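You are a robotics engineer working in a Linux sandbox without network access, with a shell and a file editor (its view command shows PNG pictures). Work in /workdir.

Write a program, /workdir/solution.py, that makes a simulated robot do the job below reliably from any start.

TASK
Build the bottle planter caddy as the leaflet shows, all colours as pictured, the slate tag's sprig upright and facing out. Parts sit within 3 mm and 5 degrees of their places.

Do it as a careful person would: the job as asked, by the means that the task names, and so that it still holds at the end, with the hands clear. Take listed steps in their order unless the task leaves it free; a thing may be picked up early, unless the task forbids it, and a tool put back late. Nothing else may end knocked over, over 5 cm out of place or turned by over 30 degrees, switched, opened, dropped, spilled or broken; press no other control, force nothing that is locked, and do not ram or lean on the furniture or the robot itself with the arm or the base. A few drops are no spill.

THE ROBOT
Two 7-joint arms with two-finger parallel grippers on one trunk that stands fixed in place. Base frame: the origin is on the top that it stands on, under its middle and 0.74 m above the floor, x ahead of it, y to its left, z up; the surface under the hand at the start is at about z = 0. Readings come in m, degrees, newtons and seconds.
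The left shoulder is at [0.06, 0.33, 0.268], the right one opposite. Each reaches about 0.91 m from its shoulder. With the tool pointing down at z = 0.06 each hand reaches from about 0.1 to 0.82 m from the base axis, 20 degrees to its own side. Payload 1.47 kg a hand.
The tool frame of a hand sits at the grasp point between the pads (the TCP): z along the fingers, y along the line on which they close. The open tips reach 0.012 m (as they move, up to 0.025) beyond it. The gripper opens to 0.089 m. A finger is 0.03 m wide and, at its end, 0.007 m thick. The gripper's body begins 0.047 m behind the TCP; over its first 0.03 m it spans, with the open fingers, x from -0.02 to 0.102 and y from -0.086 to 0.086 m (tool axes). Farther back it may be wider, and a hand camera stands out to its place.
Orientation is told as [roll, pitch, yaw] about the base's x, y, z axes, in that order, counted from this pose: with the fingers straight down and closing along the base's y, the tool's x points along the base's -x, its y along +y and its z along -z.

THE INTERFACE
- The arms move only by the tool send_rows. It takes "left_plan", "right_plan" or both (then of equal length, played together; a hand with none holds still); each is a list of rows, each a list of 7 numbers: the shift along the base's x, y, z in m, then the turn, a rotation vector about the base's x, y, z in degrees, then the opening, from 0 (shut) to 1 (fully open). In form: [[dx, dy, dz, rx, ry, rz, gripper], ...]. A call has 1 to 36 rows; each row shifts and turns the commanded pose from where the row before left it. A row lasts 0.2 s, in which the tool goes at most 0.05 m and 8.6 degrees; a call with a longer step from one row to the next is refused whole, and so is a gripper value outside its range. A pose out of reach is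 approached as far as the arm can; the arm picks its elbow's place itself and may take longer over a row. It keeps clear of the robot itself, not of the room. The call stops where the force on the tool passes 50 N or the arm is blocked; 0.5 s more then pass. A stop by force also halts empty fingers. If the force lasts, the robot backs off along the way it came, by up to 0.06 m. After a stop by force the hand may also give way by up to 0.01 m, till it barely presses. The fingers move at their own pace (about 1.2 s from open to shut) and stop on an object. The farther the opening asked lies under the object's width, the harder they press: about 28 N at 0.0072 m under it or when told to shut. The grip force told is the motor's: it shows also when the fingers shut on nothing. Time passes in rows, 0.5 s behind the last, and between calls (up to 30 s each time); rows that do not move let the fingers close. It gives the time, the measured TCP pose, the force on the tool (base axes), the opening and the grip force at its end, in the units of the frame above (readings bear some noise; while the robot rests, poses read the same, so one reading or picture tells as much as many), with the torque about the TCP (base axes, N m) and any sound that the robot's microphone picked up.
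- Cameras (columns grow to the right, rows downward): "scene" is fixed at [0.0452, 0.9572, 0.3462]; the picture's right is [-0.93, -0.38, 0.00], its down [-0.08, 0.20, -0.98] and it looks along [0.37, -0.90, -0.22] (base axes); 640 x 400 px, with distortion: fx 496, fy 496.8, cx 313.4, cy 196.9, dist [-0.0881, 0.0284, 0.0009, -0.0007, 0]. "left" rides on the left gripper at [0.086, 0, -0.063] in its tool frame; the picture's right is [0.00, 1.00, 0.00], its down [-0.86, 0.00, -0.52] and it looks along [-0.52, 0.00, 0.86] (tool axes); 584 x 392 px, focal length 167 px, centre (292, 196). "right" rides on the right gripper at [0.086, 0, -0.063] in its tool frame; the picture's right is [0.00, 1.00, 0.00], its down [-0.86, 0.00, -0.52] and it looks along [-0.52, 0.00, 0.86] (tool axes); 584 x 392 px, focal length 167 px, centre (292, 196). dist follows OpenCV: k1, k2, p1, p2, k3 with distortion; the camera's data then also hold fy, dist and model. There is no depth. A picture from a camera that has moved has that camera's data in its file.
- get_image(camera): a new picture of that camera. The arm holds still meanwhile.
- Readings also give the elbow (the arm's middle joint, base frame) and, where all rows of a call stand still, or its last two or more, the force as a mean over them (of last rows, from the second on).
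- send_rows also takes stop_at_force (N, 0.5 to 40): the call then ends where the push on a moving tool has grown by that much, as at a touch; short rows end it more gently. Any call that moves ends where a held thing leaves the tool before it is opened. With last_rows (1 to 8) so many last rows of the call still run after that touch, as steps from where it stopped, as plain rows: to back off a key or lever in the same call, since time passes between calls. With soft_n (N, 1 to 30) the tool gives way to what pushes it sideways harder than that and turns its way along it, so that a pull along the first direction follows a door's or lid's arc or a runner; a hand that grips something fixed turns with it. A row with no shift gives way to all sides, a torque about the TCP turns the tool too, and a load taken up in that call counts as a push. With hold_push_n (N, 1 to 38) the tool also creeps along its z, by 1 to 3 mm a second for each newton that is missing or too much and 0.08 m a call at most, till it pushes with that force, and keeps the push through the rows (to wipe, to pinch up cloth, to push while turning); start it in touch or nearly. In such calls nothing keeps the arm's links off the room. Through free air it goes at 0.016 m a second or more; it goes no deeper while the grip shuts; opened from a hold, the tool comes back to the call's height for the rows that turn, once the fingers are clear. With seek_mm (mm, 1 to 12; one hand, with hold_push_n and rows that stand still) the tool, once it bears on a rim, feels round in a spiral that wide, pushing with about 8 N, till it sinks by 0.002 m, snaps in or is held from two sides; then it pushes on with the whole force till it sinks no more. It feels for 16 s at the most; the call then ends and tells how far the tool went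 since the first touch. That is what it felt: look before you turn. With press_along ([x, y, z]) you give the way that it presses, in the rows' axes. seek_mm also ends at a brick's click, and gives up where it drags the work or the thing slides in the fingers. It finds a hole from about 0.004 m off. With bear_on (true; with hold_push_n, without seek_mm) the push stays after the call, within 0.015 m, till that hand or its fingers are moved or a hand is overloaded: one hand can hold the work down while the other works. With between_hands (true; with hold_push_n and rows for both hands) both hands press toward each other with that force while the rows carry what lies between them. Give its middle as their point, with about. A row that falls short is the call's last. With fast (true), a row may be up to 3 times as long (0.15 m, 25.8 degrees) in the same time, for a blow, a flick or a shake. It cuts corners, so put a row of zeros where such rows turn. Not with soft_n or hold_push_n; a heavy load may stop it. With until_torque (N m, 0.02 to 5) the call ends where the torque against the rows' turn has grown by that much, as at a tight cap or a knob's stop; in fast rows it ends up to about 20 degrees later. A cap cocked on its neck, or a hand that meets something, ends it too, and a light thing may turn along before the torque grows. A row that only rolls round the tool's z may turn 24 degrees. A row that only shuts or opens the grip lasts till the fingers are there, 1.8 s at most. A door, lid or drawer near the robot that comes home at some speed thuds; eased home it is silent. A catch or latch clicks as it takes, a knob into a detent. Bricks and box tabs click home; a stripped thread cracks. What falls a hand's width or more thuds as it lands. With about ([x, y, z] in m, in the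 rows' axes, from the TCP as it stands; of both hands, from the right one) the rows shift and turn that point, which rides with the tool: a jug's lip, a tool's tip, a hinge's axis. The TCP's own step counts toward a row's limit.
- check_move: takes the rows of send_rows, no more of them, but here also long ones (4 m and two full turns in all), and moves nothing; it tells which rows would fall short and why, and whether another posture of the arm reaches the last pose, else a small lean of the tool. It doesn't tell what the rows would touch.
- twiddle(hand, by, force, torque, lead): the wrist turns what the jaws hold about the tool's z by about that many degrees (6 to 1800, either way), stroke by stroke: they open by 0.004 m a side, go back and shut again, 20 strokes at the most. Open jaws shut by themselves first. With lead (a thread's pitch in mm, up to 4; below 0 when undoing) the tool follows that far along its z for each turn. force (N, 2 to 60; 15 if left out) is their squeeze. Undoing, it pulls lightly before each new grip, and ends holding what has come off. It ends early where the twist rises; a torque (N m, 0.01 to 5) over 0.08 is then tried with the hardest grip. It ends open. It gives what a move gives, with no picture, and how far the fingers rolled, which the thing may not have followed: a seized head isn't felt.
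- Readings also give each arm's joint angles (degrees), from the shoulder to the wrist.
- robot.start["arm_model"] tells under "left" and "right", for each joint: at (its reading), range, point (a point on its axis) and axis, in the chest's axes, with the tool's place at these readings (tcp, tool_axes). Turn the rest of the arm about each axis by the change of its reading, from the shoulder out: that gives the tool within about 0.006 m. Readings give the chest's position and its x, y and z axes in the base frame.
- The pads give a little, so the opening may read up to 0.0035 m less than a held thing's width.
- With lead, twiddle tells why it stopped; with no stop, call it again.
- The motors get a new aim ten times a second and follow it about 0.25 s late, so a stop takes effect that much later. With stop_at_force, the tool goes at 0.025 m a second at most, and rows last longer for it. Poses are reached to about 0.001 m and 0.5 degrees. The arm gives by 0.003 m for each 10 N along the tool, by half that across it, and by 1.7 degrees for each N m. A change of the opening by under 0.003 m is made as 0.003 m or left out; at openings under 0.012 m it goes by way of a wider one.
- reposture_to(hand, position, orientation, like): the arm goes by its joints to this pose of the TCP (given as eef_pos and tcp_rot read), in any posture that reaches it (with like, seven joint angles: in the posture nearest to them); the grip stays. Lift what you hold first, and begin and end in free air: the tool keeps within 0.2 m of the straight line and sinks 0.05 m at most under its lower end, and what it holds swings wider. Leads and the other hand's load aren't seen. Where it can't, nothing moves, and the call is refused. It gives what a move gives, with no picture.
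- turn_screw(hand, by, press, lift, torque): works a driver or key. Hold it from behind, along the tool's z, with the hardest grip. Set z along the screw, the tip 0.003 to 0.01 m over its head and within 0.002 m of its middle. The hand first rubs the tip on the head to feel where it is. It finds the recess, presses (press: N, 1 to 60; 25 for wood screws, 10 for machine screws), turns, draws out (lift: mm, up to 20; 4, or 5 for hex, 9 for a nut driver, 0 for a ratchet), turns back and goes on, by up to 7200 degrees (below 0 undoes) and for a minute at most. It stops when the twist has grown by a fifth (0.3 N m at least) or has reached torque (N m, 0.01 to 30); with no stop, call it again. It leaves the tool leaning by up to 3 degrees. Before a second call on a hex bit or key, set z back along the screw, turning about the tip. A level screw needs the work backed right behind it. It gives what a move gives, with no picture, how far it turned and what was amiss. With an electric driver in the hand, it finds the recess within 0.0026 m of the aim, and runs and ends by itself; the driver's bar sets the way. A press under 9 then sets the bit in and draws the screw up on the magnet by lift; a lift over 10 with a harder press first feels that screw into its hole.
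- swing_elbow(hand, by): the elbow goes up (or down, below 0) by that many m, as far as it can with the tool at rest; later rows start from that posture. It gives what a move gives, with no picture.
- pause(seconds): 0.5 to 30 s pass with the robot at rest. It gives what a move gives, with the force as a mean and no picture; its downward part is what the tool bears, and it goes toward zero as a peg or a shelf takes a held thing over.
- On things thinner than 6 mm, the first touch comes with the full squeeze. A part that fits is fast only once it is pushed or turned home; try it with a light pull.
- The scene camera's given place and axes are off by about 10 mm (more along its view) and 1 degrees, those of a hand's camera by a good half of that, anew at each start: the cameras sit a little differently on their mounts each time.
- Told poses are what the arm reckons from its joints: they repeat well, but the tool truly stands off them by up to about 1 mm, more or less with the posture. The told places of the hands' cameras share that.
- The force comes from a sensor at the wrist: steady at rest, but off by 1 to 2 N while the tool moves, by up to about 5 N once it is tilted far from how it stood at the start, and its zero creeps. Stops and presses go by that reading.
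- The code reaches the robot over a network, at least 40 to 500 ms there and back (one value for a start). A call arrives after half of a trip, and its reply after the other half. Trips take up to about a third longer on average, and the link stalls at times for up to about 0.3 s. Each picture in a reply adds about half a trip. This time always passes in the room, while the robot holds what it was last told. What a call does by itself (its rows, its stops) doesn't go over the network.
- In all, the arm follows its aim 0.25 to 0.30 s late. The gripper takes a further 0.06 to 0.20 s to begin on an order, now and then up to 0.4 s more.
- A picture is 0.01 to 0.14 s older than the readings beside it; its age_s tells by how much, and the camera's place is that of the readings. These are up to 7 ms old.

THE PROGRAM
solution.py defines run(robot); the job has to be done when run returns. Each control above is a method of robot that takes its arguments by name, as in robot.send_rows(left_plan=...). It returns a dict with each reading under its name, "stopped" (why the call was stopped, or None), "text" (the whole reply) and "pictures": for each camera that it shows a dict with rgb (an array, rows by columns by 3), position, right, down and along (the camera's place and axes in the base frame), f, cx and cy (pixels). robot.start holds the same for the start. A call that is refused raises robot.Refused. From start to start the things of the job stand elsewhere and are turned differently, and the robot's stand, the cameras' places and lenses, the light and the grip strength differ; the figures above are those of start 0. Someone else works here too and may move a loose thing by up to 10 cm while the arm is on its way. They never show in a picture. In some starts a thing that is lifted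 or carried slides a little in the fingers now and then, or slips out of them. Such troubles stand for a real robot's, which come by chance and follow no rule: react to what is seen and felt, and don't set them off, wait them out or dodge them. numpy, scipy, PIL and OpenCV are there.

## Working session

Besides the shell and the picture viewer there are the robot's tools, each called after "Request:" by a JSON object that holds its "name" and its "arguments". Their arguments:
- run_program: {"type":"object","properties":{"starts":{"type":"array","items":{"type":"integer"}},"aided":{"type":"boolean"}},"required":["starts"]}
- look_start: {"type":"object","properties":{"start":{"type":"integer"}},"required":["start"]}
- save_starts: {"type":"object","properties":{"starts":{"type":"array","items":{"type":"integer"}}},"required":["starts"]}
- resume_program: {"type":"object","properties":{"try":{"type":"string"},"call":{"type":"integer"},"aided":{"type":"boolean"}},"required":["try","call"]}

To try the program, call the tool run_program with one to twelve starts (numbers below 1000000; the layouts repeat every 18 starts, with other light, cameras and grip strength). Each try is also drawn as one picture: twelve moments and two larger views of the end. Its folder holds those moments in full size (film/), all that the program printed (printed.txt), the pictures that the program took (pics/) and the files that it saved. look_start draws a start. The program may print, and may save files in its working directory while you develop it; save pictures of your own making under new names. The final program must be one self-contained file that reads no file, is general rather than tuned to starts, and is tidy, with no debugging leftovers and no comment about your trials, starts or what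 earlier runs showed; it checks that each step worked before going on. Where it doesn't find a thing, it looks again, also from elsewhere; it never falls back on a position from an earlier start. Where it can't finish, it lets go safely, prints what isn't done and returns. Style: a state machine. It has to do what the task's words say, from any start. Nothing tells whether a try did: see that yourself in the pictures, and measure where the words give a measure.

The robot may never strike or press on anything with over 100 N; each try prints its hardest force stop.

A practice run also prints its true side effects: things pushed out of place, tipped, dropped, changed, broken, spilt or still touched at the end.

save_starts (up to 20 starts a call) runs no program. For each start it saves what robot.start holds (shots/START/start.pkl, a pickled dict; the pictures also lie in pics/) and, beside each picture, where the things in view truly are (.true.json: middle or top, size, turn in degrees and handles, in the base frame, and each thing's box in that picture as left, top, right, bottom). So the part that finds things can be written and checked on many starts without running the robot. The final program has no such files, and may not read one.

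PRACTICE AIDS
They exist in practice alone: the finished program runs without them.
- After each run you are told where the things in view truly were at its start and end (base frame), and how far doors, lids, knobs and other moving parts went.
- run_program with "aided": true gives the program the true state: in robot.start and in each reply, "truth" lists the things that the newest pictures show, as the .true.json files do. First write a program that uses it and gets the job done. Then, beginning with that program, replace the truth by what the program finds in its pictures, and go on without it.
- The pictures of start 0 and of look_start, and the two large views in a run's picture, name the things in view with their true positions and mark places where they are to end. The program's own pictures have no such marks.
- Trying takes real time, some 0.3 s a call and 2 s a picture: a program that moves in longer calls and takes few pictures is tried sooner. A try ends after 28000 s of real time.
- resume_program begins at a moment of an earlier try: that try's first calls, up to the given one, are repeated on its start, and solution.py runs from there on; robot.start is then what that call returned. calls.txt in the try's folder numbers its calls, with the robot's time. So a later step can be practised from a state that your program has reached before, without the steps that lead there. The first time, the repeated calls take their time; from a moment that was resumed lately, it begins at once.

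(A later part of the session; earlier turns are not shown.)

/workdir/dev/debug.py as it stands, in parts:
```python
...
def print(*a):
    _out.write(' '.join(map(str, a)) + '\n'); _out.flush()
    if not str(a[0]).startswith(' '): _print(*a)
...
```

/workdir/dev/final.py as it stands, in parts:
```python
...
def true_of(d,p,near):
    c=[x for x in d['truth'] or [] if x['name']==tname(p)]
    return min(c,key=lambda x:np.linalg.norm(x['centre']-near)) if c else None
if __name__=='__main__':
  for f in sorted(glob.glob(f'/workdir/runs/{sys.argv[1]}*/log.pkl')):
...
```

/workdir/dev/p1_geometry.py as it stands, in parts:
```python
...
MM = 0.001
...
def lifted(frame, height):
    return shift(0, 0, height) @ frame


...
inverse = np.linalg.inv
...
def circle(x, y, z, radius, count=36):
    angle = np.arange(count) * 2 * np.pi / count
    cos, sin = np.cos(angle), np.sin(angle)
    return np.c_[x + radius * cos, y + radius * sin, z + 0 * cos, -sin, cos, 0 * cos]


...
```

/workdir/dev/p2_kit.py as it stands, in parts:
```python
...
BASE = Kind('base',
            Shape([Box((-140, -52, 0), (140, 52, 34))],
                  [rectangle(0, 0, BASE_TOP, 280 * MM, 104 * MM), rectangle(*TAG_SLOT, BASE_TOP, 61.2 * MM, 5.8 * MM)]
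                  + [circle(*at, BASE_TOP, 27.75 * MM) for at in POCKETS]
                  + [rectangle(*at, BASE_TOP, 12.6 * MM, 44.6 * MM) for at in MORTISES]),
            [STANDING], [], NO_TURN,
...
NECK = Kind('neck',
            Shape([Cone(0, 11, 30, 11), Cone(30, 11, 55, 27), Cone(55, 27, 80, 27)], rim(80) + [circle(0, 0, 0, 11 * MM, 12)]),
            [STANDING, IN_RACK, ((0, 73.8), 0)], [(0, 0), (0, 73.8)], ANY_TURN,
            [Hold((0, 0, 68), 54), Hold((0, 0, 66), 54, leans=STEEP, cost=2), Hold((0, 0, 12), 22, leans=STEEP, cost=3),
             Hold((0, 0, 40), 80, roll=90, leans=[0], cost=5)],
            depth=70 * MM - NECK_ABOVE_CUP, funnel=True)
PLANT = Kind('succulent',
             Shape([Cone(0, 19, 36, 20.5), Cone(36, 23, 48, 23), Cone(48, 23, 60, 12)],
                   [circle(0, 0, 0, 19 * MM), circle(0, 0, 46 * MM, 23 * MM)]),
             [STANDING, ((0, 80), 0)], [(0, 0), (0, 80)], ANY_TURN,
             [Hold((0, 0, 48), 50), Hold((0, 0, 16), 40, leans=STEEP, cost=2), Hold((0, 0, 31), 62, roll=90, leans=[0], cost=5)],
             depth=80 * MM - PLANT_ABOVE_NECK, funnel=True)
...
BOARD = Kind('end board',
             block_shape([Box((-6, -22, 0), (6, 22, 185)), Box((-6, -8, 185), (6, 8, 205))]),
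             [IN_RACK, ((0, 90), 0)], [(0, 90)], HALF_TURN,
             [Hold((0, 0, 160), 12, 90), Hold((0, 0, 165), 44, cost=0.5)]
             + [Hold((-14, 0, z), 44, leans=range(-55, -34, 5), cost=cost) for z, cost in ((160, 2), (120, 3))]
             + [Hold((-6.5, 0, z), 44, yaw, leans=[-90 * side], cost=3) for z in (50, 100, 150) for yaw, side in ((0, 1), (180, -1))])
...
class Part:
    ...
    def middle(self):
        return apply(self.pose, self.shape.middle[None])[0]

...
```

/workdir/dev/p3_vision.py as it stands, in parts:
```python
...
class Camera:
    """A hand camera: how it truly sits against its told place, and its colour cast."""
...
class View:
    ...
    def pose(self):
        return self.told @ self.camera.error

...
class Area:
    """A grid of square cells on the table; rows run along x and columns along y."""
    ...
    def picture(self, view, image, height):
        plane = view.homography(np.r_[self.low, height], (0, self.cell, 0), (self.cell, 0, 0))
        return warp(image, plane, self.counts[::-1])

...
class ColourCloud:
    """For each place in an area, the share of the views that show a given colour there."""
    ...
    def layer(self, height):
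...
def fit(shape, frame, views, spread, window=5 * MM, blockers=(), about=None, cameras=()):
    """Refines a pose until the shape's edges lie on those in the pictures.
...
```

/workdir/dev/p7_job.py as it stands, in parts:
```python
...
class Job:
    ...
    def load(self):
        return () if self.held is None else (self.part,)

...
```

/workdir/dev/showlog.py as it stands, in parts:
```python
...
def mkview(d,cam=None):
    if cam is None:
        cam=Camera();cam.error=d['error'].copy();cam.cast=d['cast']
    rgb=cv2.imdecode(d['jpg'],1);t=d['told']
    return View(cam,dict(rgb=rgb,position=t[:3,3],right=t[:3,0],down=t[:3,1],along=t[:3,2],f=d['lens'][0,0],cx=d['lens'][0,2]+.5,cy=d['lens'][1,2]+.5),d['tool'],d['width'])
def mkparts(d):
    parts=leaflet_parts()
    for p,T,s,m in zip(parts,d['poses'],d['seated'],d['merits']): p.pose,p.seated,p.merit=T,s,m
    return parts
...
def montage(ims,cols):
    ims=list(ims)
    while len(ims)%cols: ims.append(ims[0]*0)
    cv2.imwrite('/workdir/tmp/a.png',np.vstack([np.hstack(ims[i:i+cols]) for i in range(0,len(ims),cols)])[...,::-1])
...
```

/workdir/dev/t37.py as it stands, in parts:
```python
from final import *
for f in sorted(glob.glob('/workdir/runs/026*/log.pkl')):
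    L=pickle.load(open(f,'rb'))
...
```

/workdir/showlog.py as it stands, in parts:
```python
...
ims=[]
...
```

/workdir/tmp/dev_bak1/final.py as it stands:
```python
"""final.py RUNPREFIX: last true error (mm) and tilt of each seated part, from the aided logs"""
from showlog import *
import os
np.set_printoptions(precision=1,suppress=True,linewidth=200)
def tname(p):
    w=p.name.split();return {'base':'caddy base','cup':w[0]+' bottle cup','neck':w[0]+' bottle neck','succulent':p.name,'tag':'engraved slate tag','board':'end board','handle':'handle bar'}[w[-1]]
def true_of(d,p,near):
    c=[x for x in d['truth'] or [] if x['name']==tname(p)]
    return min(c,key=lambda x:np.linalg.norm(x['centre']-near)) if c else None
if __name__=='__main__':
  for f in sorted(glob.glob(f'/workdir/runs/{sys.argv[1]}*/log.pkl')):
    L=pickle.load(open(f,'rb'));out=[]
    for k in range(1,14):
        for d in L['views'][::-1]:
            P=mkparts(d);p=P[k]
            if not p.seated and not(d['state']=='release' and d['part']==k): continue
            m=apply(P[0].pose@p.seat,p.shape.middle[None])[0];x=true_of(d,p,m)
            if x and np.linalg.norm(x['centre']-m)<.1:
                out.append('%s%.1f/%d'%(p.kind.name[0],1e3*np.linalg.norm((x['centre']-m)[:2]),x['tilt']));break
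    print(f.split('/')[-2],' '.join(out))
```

View /workdir/tmp/a.png

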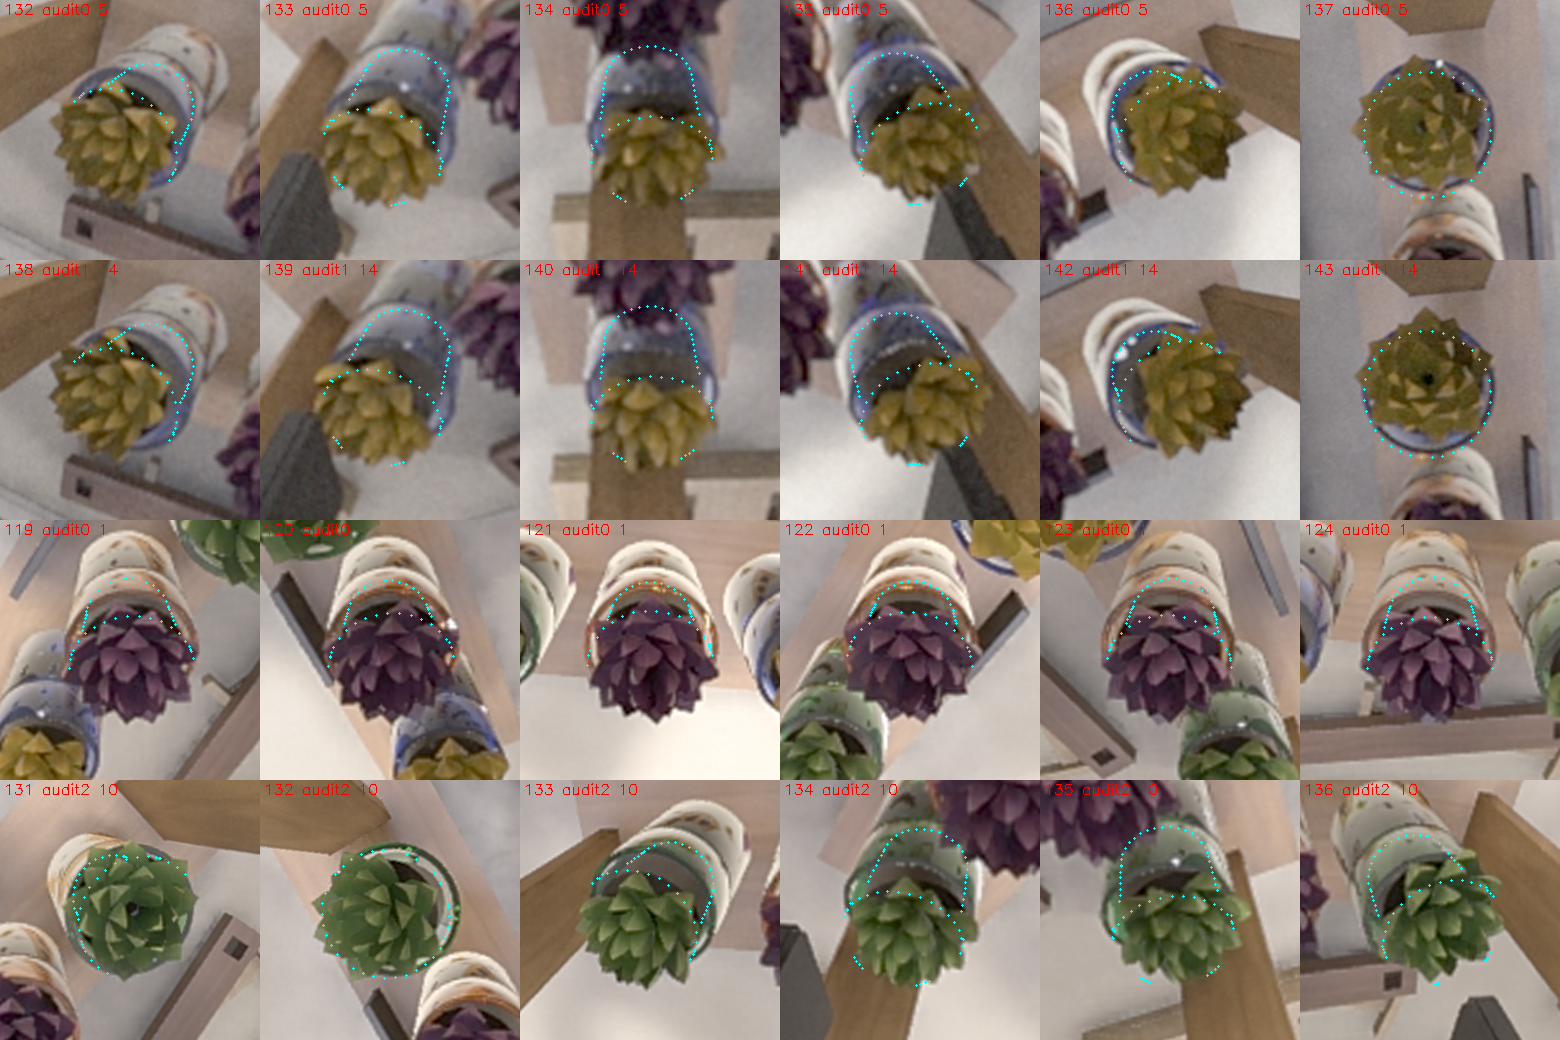

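```bash
cd /workdir/dev && cat > t39.py <<'EOF'
from final import *
import time
def estimates(P,views,k):
    p=P[k];others=[q for q in P if q is not p and q.pose is not None and q.seated]
    neck=P[k-3];tall=[q for q in others if q.kind in (BOARD,PLANT)]
    nf,ns=fit(NECK.shape,neck.pose,views,(2,2,1,3,3,1),3*MM,blockers=[q for q in others if q is not neck]+[p])
    ref=P[0].pose@p.seat
    out={}
    f,s=fit(p.shape,ref,views,(.3,.3,.3,8,8,.1),5*MM,blockers=tall,about=lifted(ref,12*MM));out['fit']=f[:2,2]*57.3
    area=Area(ref[:2,3]-.04,ref[:2,3]+.04,1*MM);cloud=ColourCloud(views,p.colour,area,tall)
    for z in (44,48):
        w=cloud.layer(ref[2,3]+z*MM);w=np.clip(w/np.percentile(w,85),0,1)
        c=ref[:2,3]
        for _ in range(5):
            m=w*(np.hypot(area.x-c[0],area.y-c[1])<.03);c=np.array([(m*area.x).sum(),(m*area.y).sum()])/m.sum()
        out['cen%d'%z]=(c-ref[:2,3])/((z-12)*MM)*57.3
        out['_w']=w
    return out,nf[:2,2]*57.3,(nf[:3,3]+.08*nf[:3,2]-ref[:3,3])[:2]*1e3
R=[];ims=[]
for f in sorted(glob.glob('/workdir/runs/026*/log.pkl')):
    L=pickle.load(open(f,'rb'))
    for st in ('audit0','audit1','audit2'):
        ds=[d for d in L['views'] if d['state']==st];cam=Camera();cam.error=ds[0]['error'].copy();cam.cast=ds[0]['cast']
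        views=[mkview(d,cam) for d in ds];P=mkparts(ds[-1]);B0=P[0].pose
        fr,s=fit(BASE.shape,B0,views,(3,3,.3,.05,.05,1),4*MM,[q for q in P[1:] if q.seated],cameras=[cam] if 'cam' in sys.argv else [])
        for q in P[1:]:
            if q.seated: q.pose=fr@inverse(B0)@q.pose
        P[0].pose=fr
        for k in (7,8,9):
            x=true_of(ds[-1],P[k],P[k].middle()) or true_of(ds[2],P[k],P[k].middle());n=true_of(ds[-1],P[k-3],P[k-3].middle()) or true_of(ds[2],P[k-3],P[k-3].middle())
            o,nt,no=estimates(P,views,k);w=o.pop('_w');im=cv2.resize(np.uint8(255*w),None,fx=1.5,fy=1.5);im=np.dstack([im]*3);cv2.putText(im,str(x['tilt']),(2,12),0,.45,(255,0,0));cv2.circle(im,(60,60),40,(0,255,255));ims.append(im)
            R.append((x['tilt'],*[np.hypot(*v) for v in o.values()],n['tilt'],np.hypot(*nt)))
            print(f.split('/')[-2][-2:],st[-1],k,'true',x['tilt'],' '.join('%s %.1f'%(a,np.hypot(*b)) for a,b in o.items()),o['cen48'],'neck',n['tilt'],round(np.hypot(*nt),1),no)
R=np.array(R);print('rms',np.sqrt(np.mean((R[:,1:4]-R[:,:1])**2,0)))
montage(ims,9)
EOF
python3 t39.py
```

```text
52 0 7 true 1 fit 2.4 cen44 0.4 cen48 1.2 [ 1.2 -0.1] neck 1 0.9 [0.5 0.8]
52 0 8 true 2 fit 1.6 cen44 2.0 cen48 1.7 [-1.7  0.1] neck 0 0.8 [-0.9 -0.2]
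52 0 9 true 1 fit 0.9 cen44 0.9 cen48 2.0 [-1.6 -1.2] neck 0 1.1 [0.3 0.2]
52 1 7 true 2 fit 2.4 cen44 2.5 cen48 2.9 [2.6 1.3] neck 1 1.1 [0.5 0.7]
52 1 8 true 9 fit 1.2 cen44 8.4 cen48 7.1 [-1.2  7. ] neck 0 0.1 [-0.2  0.1]
52 1 9 true 1 fit 1.6 cen44 1.1 cen48 0.3 [-0.3 -0.1] neck 0 1.2 [0.4 0.3]
52 2 7 true 3 fit 2.4 cen44 3.7 cen48 3.8 [3.1 2.2] neck 1 1.1 [0.5 1. ]
52 2 8 true 11 fit 0.9 cen44 9.0 cen48 7.9 [6.4 4.6] neck 0 0.5 [-0.3  0.1]
52 2 9 true 10 fit 0.6 cen44 6.7 cen48 6.4 [-0.6 -6.3] neck 0 1.0 [0.5 0. ]
53 0 7 true 1 fit 1.4 cen44 0.7 cen48 2.0 [-0.8 -1.8] neck 1 0.9 [0.  0.1]
53 0 8 true 1 fit 0.9 cen44 0.9 cen48 0.3 [0.2 0.2] neck 0 0.6 [ 0.4 -0.1]
53 0 9 true 0 fit 0.5 cen44 0.8 cen48 1.5 [-1.1  0.9] neck 0 0.5 [-0.5  0.3]
53 1 7 true 1 fit 1.2 cen44 1.2 cen48 2.1 [ 0.3 -2.1] neck 1 1.0 [0.4 0.2]
53 1 8 true 9 fit 0.7 cen44 7.4 cen48 6.7 [-1.2  6.6] neck 0 0.4 [0.5 0.1]
53 1 9 true 5 fit 1.3 cen44 4.9 cen48 4.3 [-4.2 -0.9] neck 0 0.3 [-0.6 -0.1]
53 2 7 true 10 fit 2.0 cen44 6.7 cen48 6.1 [-6.  -0.8] neck 1 1.5 [0.4 0. ]
53 2 8 true 12 fit 2.8 cen44 8.3 cen48 7.8 [-5.7  5.3] neck 0 0.4 [0.1 0.4]
53 2 9 true 8 fit 4.2 cen44 6.6 cen48 4.4 [ 1.8 -4. ] neck 0 0.7 [-0.1  0.1]
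54 0 7 true 0 fit 2.4 cen44 2.1 cen48 3.0 [2.2 2. ] neck 1 0.8 [0.2 0.5]
54 0 8 true 2 fit 1.2 cen44 2.0 cen48 1.6 [-0.1 -1.6] neck 2 0.8 [0.9 0.4]
54 0 9 true 2 fit 2.5 cen44 3.2 cen48 4.0 [ 1.7 -3.6] neck 1 0.5 [ 0.6 -0.2]
54 1 7 true 1 fit 2.5 cen44 1.9 cen48 2.9 [1.8 2.3] neck 1 0.7 [0.4 0.4]
54 1 8 true 4 fit 2.1 cen44 3.5 cen48 3.3 [-0.7 -3.2] neck 2 0.6 [0.8 0.3]
54 1 9 true 8 fit 1.3 cen44 6.2 cen48 6.8 [-1.6 -6.7] neck 1 0.3 [ 0.4 -0.3]
54 2 7 true 5 fit 0.5 cen44 2.7 cen48 1.7 [-1.7  0.4] neck 1 0.3 [-0.   0.2]
54 2 8 true 9 fit 1.9 cen44 7.8 cen48 7.0 [ 1.2 -6.9] neck 2 0.5 [0.7 0. ]
54 2 9 true 11 fit 2.4 cen44 7.0 cen48 7.4 [-2.7 -6.9] neck 1 0.3 [ 0.1 -0.2]
55 0 7 true 3 fit 1.1 cen44 2.3 cen48 0.5 [0.3 0.4] neck 0 0.8 [ 0.9 -0. ]
55 0 8 true 1 fit 0.8 cen44 2.9 cen48 2.0 [1.9 0.3] neck 0 0.6 [-0.2 -0.4]
55 0 9 true 0 fit 0.8 cen44 1.4 cen48 1.2 [0.6 1.1] neck 0 0.4 [ 0.2 -0.6]
55 1 7 true 5 fit 1.6 cen44 4.2 cen48 2.7 [ 2.7 -0.1] neck 0 0.9 [ 0.9 -0.2]
55 1 8 true 9 fit 1.2 cen44 5.8 cen48 5.4 [-4.5 -3. ] neck 0 0.2 [-0.3  0.3]
55 1 9 true 7 fit 1.7 cen44 4.1 cen48 4.2 [-4.2  0.7] neck 0 0.5 [-0.3 -0.5]
55 2 7 true 15 fit 3.0 cen44 7.6 cen48 7.3 [-6.9 -2.4] neck 4 0.6 [ 0.1 -0.5]
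55 2 8 true 11 fit 2.3 cen44 6.2 cen48 5.5 [-2.3 -5. ] neck 0 0.8 [ 0.7 -0.2]
55 2 9 true 7 fit 2.7 cen44 3.8 cen48 3.6 [-3.6  0.5] neck 0 0.7 [-0.1 -0.4]
56 0 7 true 1 fit 1.7 cen44 2.3 cen48 3.2 [-2.6 -1.8] neck 0 0.5 [-0.  -0.1]
56 0 8 true 1 fit 0.8 cen44 0.4 cen48 0.5 [-0.2  0.5] neck 1 0.4 [ 0.4 -0.2]
56 0 9 true 1 fit 1.3 cen44 3.9 cen48 4.4 [1.2 4.3] neck 1 0.2 [ 0.4 -0.3]
56 1 7 true 8 fit 1.5 cen44 4.7 cen48 3.6 [-2.8  2.3] neck 0 0.4 [-0.2  0.2]
56 1 8 true 3 fit 1.8 cen44 2.3 cen48 1.8 [ 0.6 -1.7] neck 1 0.2 [ 0.2 -0.1]
56 1 9 true 9 fit 1.3 cen44 5.1 cen48 6.1 [-4.7  4. ] neck 0 0.7 [ 0.2 -0.1]
56 2 7 true 9 fit 0.6 cen44 3.6 cen48 1.4 [0.7 1.2] neck 0 0.3 [0.1 0.2]
56 2 8 true 11 fit 2.5 cen44 7.9 cen48 7.1 [ 0.4 -7. ] neck 2 0.4 [ 0.2 -0.5]
56 2 9 true 9 fit 1.4 cen44 4.6 cen48 2.5 [ 2.  -1.5] neck 1 0.6 [-0.2  0.4]
57 0 7 true 1 fit 0.6 cen44 2.9 cen48 3.4 [-0.4 -3.3] neck 0 0.6 [ 0.1 -0.6]
57 0 8 true 1 fit 2.2 cen44 2.0 cen48 1.3 [1.3 0.1] neck 1 0.6 [ 0.3 -0.3]
57 0 9 true 5 fit 0.2 cen44 4.8 cen48 3.1 [ 1.9 -2.3] neck 1 1.2 [ 0.6 -1.2]
57 1 7 true 9 fit 2.4 cen44 4.3 cen48 2.9 [-0.8  2.8] neck 0 0.7 [ 0.  -0.2]
57 1 8 true 10 fit 2.0 cen44 7.9 cen48 6.7 [ 1.1 -6.6] neck 1 0.4 [-0.1 -0.4]
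57 1 9 true 14 fit 1.6 cen44 8.1 cen48 6.4 [-0.9 -6.3] neck 2 0.4 [ 0.  -0.9]
57 2 7 true 10 fit 0.8 cen44 4.7 cen48 2.9 [2.3 1.7] neck 0 0.8 [ 0.4 -0.5]
57 2 8 true 10 fit 1.9 cen44 9.2 cen48 7.5 [ 5.6 -5. ] neck 1 0.5 [ 0.1 -0.6]
57 2 9 true 13 fit 0.5 cen44 7.5 cen48 5.6 [ 2.2 -5.1] neck 2 0.6 [-0.4 -0.7]
rms [6.  2.8 3.5]Traceback (most recent call last):
  File "/workdir/dev/t39.py", line 35, in <module>
    montage(ims,9)
    ~~~~~~~^^^^^^^
  File "/workdir/dev/showlog.py", line 24, in montage
    cv2.imwrite('/workdir/tmp/a.png',np.vstack([np.hstack(ims[i:i+cols]) for i in range(0,len(ims),cols)])[...,::-1])
                                                ~~~~~~~~~^^^^^^^^^^^^^^^
    return _nx.concatenate(arrs, 1, dtype=dtype, casting=casting)
           ~~~~~~~~~~~~~~~^^^^^^^^^^^^^^^^^^^^^^^^^^^^^^^^^^^^^^^
ValueError: all the input array dimensions except for the concatenation axis must match exactly, but along dimension 0, the array at index 0 has size 122 and the array at index 2 has size 120
```

View /workdir/tmp/a.png

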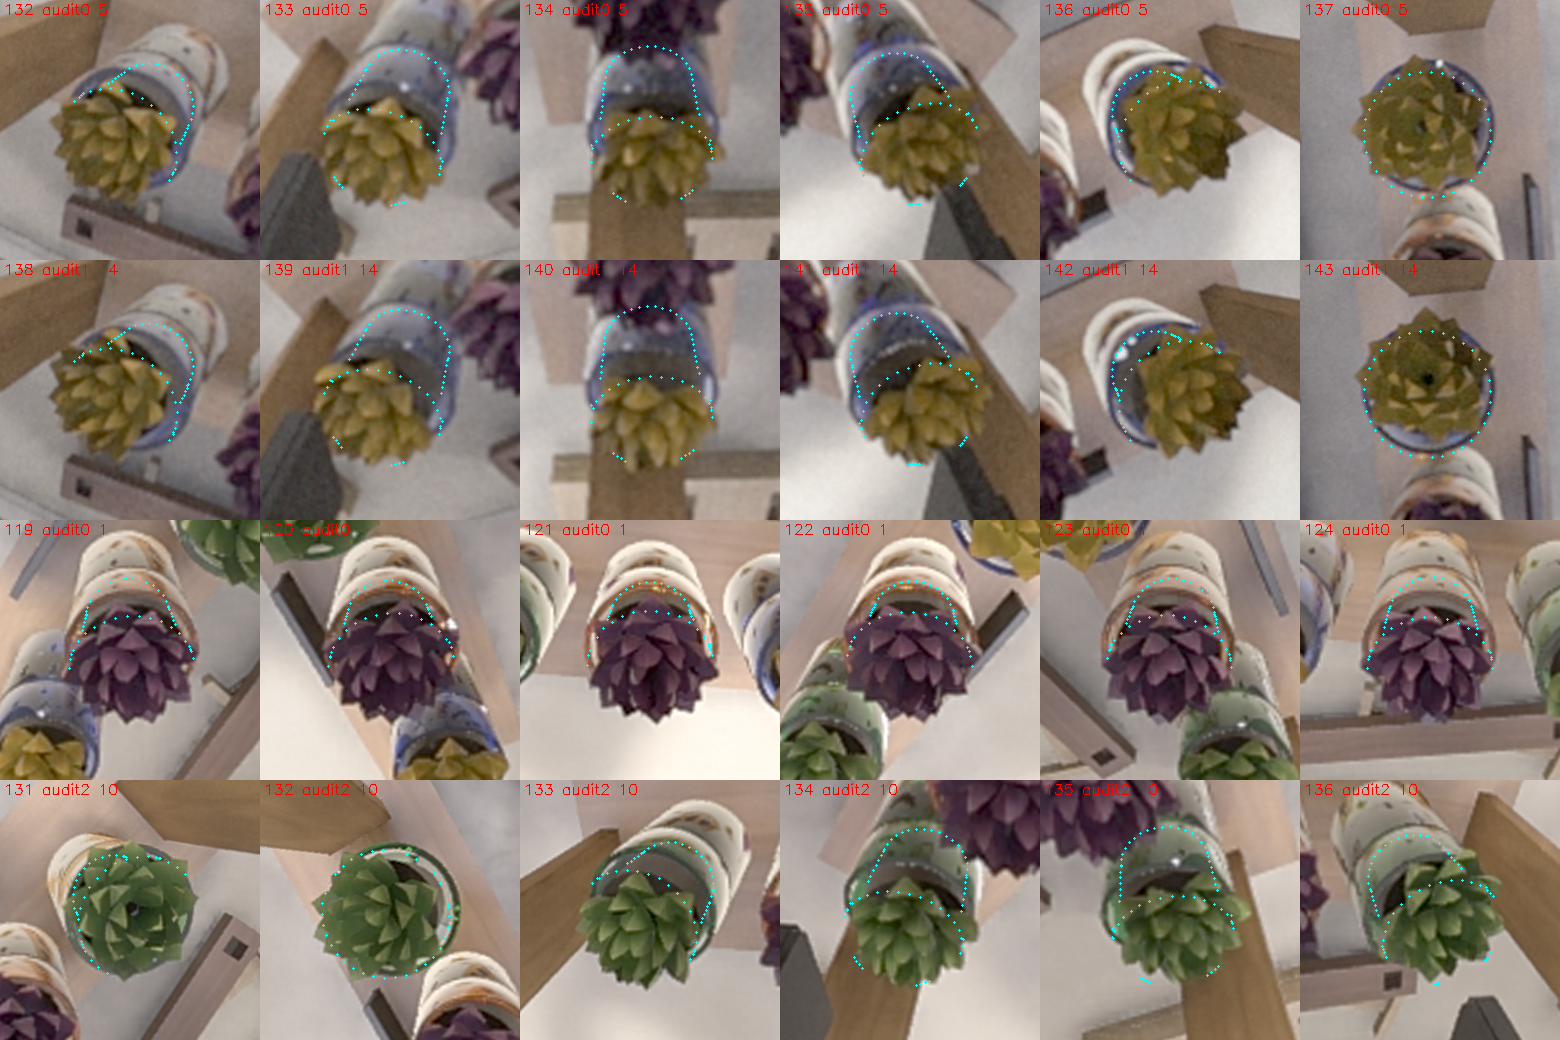

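```bash
cd /workdir/dev && cat > t40.py <<'EOF'
from final import *
def cases():
  for f in sorted(glob.glob('/workdir/runs/026*/log.pkl')):
    L=pickle.load(open(f,'rb'))
    for st in ('audit0','audit1','audit2'):
        ds=[d for d in L['views'] if d['state']==st];cam=Camera();cam.error=ds[0]['error'].copy();cam.cast=ds[0]['cast']
        views=[mkview(d,cam) for d in ds];P=mkparts(ds[-1]);B0=P[0].pose
        fr,s=fit(BASE.shape,B0,views,(3,3,.3,.05,.05,1),4*MM,[q for q in P[1:] if q.seated])
        for q in P[1:]:
            if q.seated: q.pose=fr@inverse(B0)@q.pose
        P[0].pose=fr
        for k in (7,8,9):
            x=true_of(ds[-1],P[k],P[k].middle()) or true_of(ds[2],P[k],P[k].middle())
            yield f.split('/')[-2][-2:]+st[-1],P,views,k,x['tilt']
if __name__=='__main__':
  ims=[]
  for name,P,views,k,t in cases():
    if name[-1]=='1': continue
    p=P[k];ref=P[0].pose@p.seat;tall=[q for q in P if q is not p and q.seated and q.kind in (BOARD,PLANT)]
    area=Area(ref[:2,3]-.0399,ref[:2,3]+.04,.5*MM);cloud=ColourCloud(views,p.colour,area,tall);z=ref[2,3]+.044
    w=cloud.layer(z);im=np.dstack([np.uint8(255*np.clip(w/np.percentile(w,90),0,1))]*3).copy()
    rgb=np.median([area.picture(v,np.uint8(255*(v.rgb/255.)**.6),z) for v in views],axis=0).astype(np.uint8)
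    for a in (im,rgb): cv2.putText(a,f'{name} {t}',(2,12),0,.45,(255,0,0));cv2.circle(a,(80,80),54,(0,255,255))
    ims.append(np.vstack([im,rgb]))
  montage(ims,9)
EOF
python3 t40.py
```

```text
(no output)
```

View /workdir/tmp/a.png

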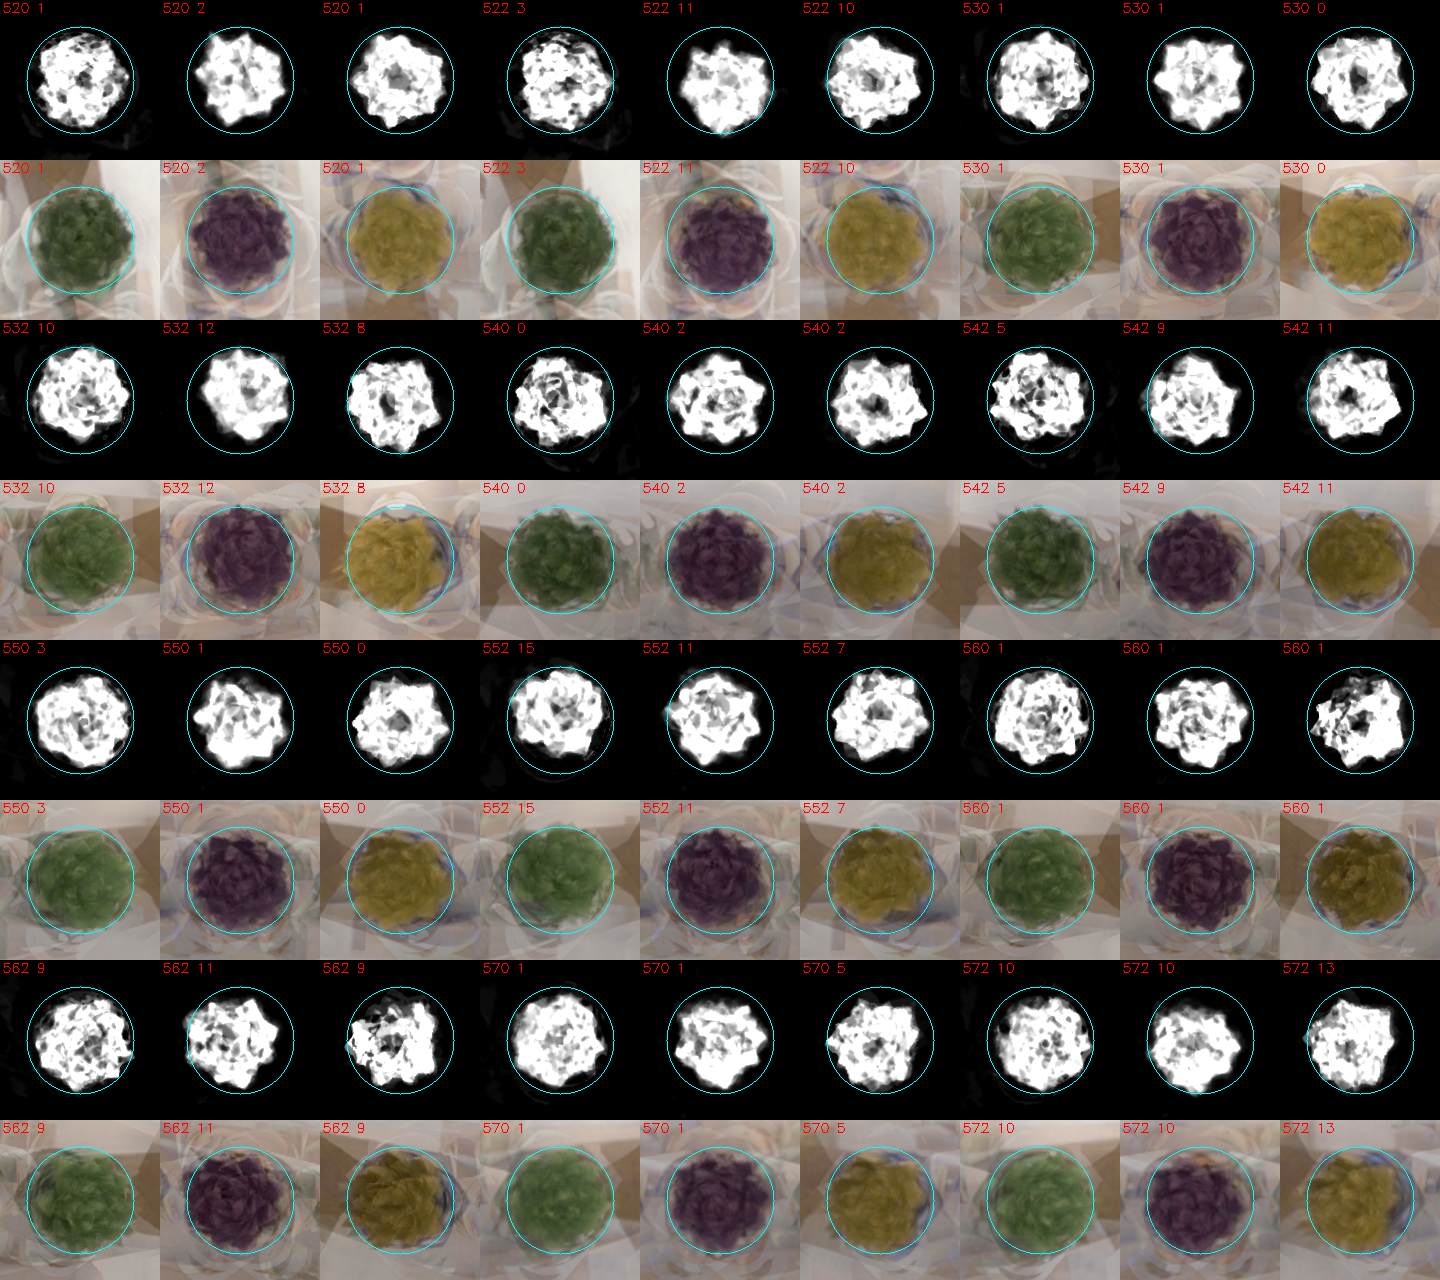

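```bash
cd /workdir/dev && cat > t41.py <<'EOF'
from t40 import *
import collections
res=collections.defaultdict(list);T=[];names=[]
for name,P,views,k,t in cases():
    p=P[k];ref=P[0].pose@p.seat;tall=[q for q in P if q is not p and q.seated and q.kind in (BOARD,PLANT)]
    area=Area(ref[:2,3]-.04,ref[:2,3]+.04,1*MM);cloud=ColourCloud(views,p.colour,area,tall);T.append(t);names.append(name+str(k))
    for z in (36,38,40,42,44):
      w=cloud.layer(ref[2,3]+z*MM)
      for th in (.3,.5,.7):
        m=w>th*np.percentile(w,90);m=ndimage.binary_opening(m,np.ones((2,2)));lab=ndimage.label(m)[0];m=lab==np.bincount(lab[m]).argmax()
        pts=np.float32(np.c_[area.x[m]-ref[0,3],area.y[m]-ref[1,3]]*1e3);h=cv2.convexHull(pts);M=cv2.moments(h)
        res[z,th,'hull'].append((M['m10']/M['m00'],M['m01']/M['m00']))
        res[z,th,'circ'].append(cv2.minEnclosingCircle(pts)[0])
        f=ndimage.binary_fill_holes(ndimage.binary_closing(m,iterations=3));res[z,th,'fill'].append((area.x[f].mean()*1e3-ref[0,3]*1e3,area.y[f].mean()*1e3-ref[1,3]*1e3))
T=np.array(T,float);out=[]
for key,v in res.items():
    o=np.linalg.norm(v,axis=1);g=(o@T)/(T@T);out.append((np.sqrt(np.mean((o/g-T)**2)),key,g,(o/g)[T<=2].max(),(o/g)[T>=7].min(),o/g))
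for r in sorted(out,key=lambda r:r[0])[:10]: print(round(r[0],2),r[1],'mm/deg %.2f'%r[2],'max small %.1f min large %.1f'%r[3:5])
b=sorted(out,key=lambda r:r[0])[0]
print([(n,int(t),round(float(e),1)) for n,t,e in sorted(zip(names,T,b[5]),key=lambda r:r[1])])
EOF
python3 t41.py
```

```text
1.72 (38, 0.5, 'hull') mm/deg 0.46 max small 3.8 min large 4.2
1.76 (42, 0.3, 'hull') mm/deg 0.40 max small 3.6 min large 6.1
1.79 (44, 0.3, 'hull') mm/deg 0.39 max small 4.2 min large 6.0
1.8 (40, 0.3, 'fill') mm/deg 0.41 max small 4.0 min large 4.6
1.8 (42, 0.3, 'fill') mm/deg 0.40 max small 4.2 min large 5.7
1.82 (36, 0.5, 'hull') mm/deg 0.48 max small 3.5 min large 4.6
1.82 (38, 0.3, 'fill') mm/deg 0.42 max small 3.5 min large 5.0
1.84 (38, 0.5, 'fill') mm/deg 0.46 max small 5.5 min large 4.0
1.86 (36, 0.5, 'fill') mm/deg 0.48 max small 4.3 min large 4.7
1.86 (40, 0.3, 'hull') mm/deg 0.41 max small 3.5 min large 4.7
[('5309', 0, 2.0), ('5407', 0, 1.8), ('5509', 0, 2.1), ('5207', 1, 1.0), ('5209', 1, 0.7), ('5219', 1, 2.4), ('5307', 1, 2.4), ('5308', 1, 0.7), ('5317', 1, 2.8), ('5417', 1, 1.3), ('5508', 1, 2.1), ('5607', 1, 2.7), ('5608', 1, 0.9), ('5609', 1, 3.8), ('5707', 1, 1.5), ('5708', 1, 1.0), ('5208', 2, 2.9), ('5217', 2, 2.7), ('5408', 2, 3.6), ('5409', 2, 2.8), ('5227', 3, 4.0), ('5507', 3, 6.0), ('5618', 3, 3.0), ('5418', 4, 4.9), ('5319', 5, 7.3), ('5427', 5, 6.4), ('5517', 5, 6.3), ('5709', 5, 7.4), ('5519', 7, 7.0), ('5529', 7, 7.1), ('5329', 8, 11.7), ('5419', 8, 7.8), ('5617', 8, 8.9), ('5218', 9, 12.2), ('5318', 9, 10.1), ('5428', 9, 11.0), ('5518', 9, 9.0), ('5619', 9, 4.2), ('5627', 9, 8.8), ('5629', 9, 9.0), ('5717', 9, 7.5), ('5229', 10, 9.2), ('5327', 10, 8.7), ('5718', 10, 11.3), ('5727', 10, 8.8), ('5728', 10, 12.3), ('5228', 11, 12.3), ('5429', 11, 9.1), ('5528',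 11, 9.3), ('5628', 11, 10.7), ('5328', 12, 11.7), ('5729', 13, 12.9), ('5719', 14, 13.9), ('5527', 15, 10.1)]
```

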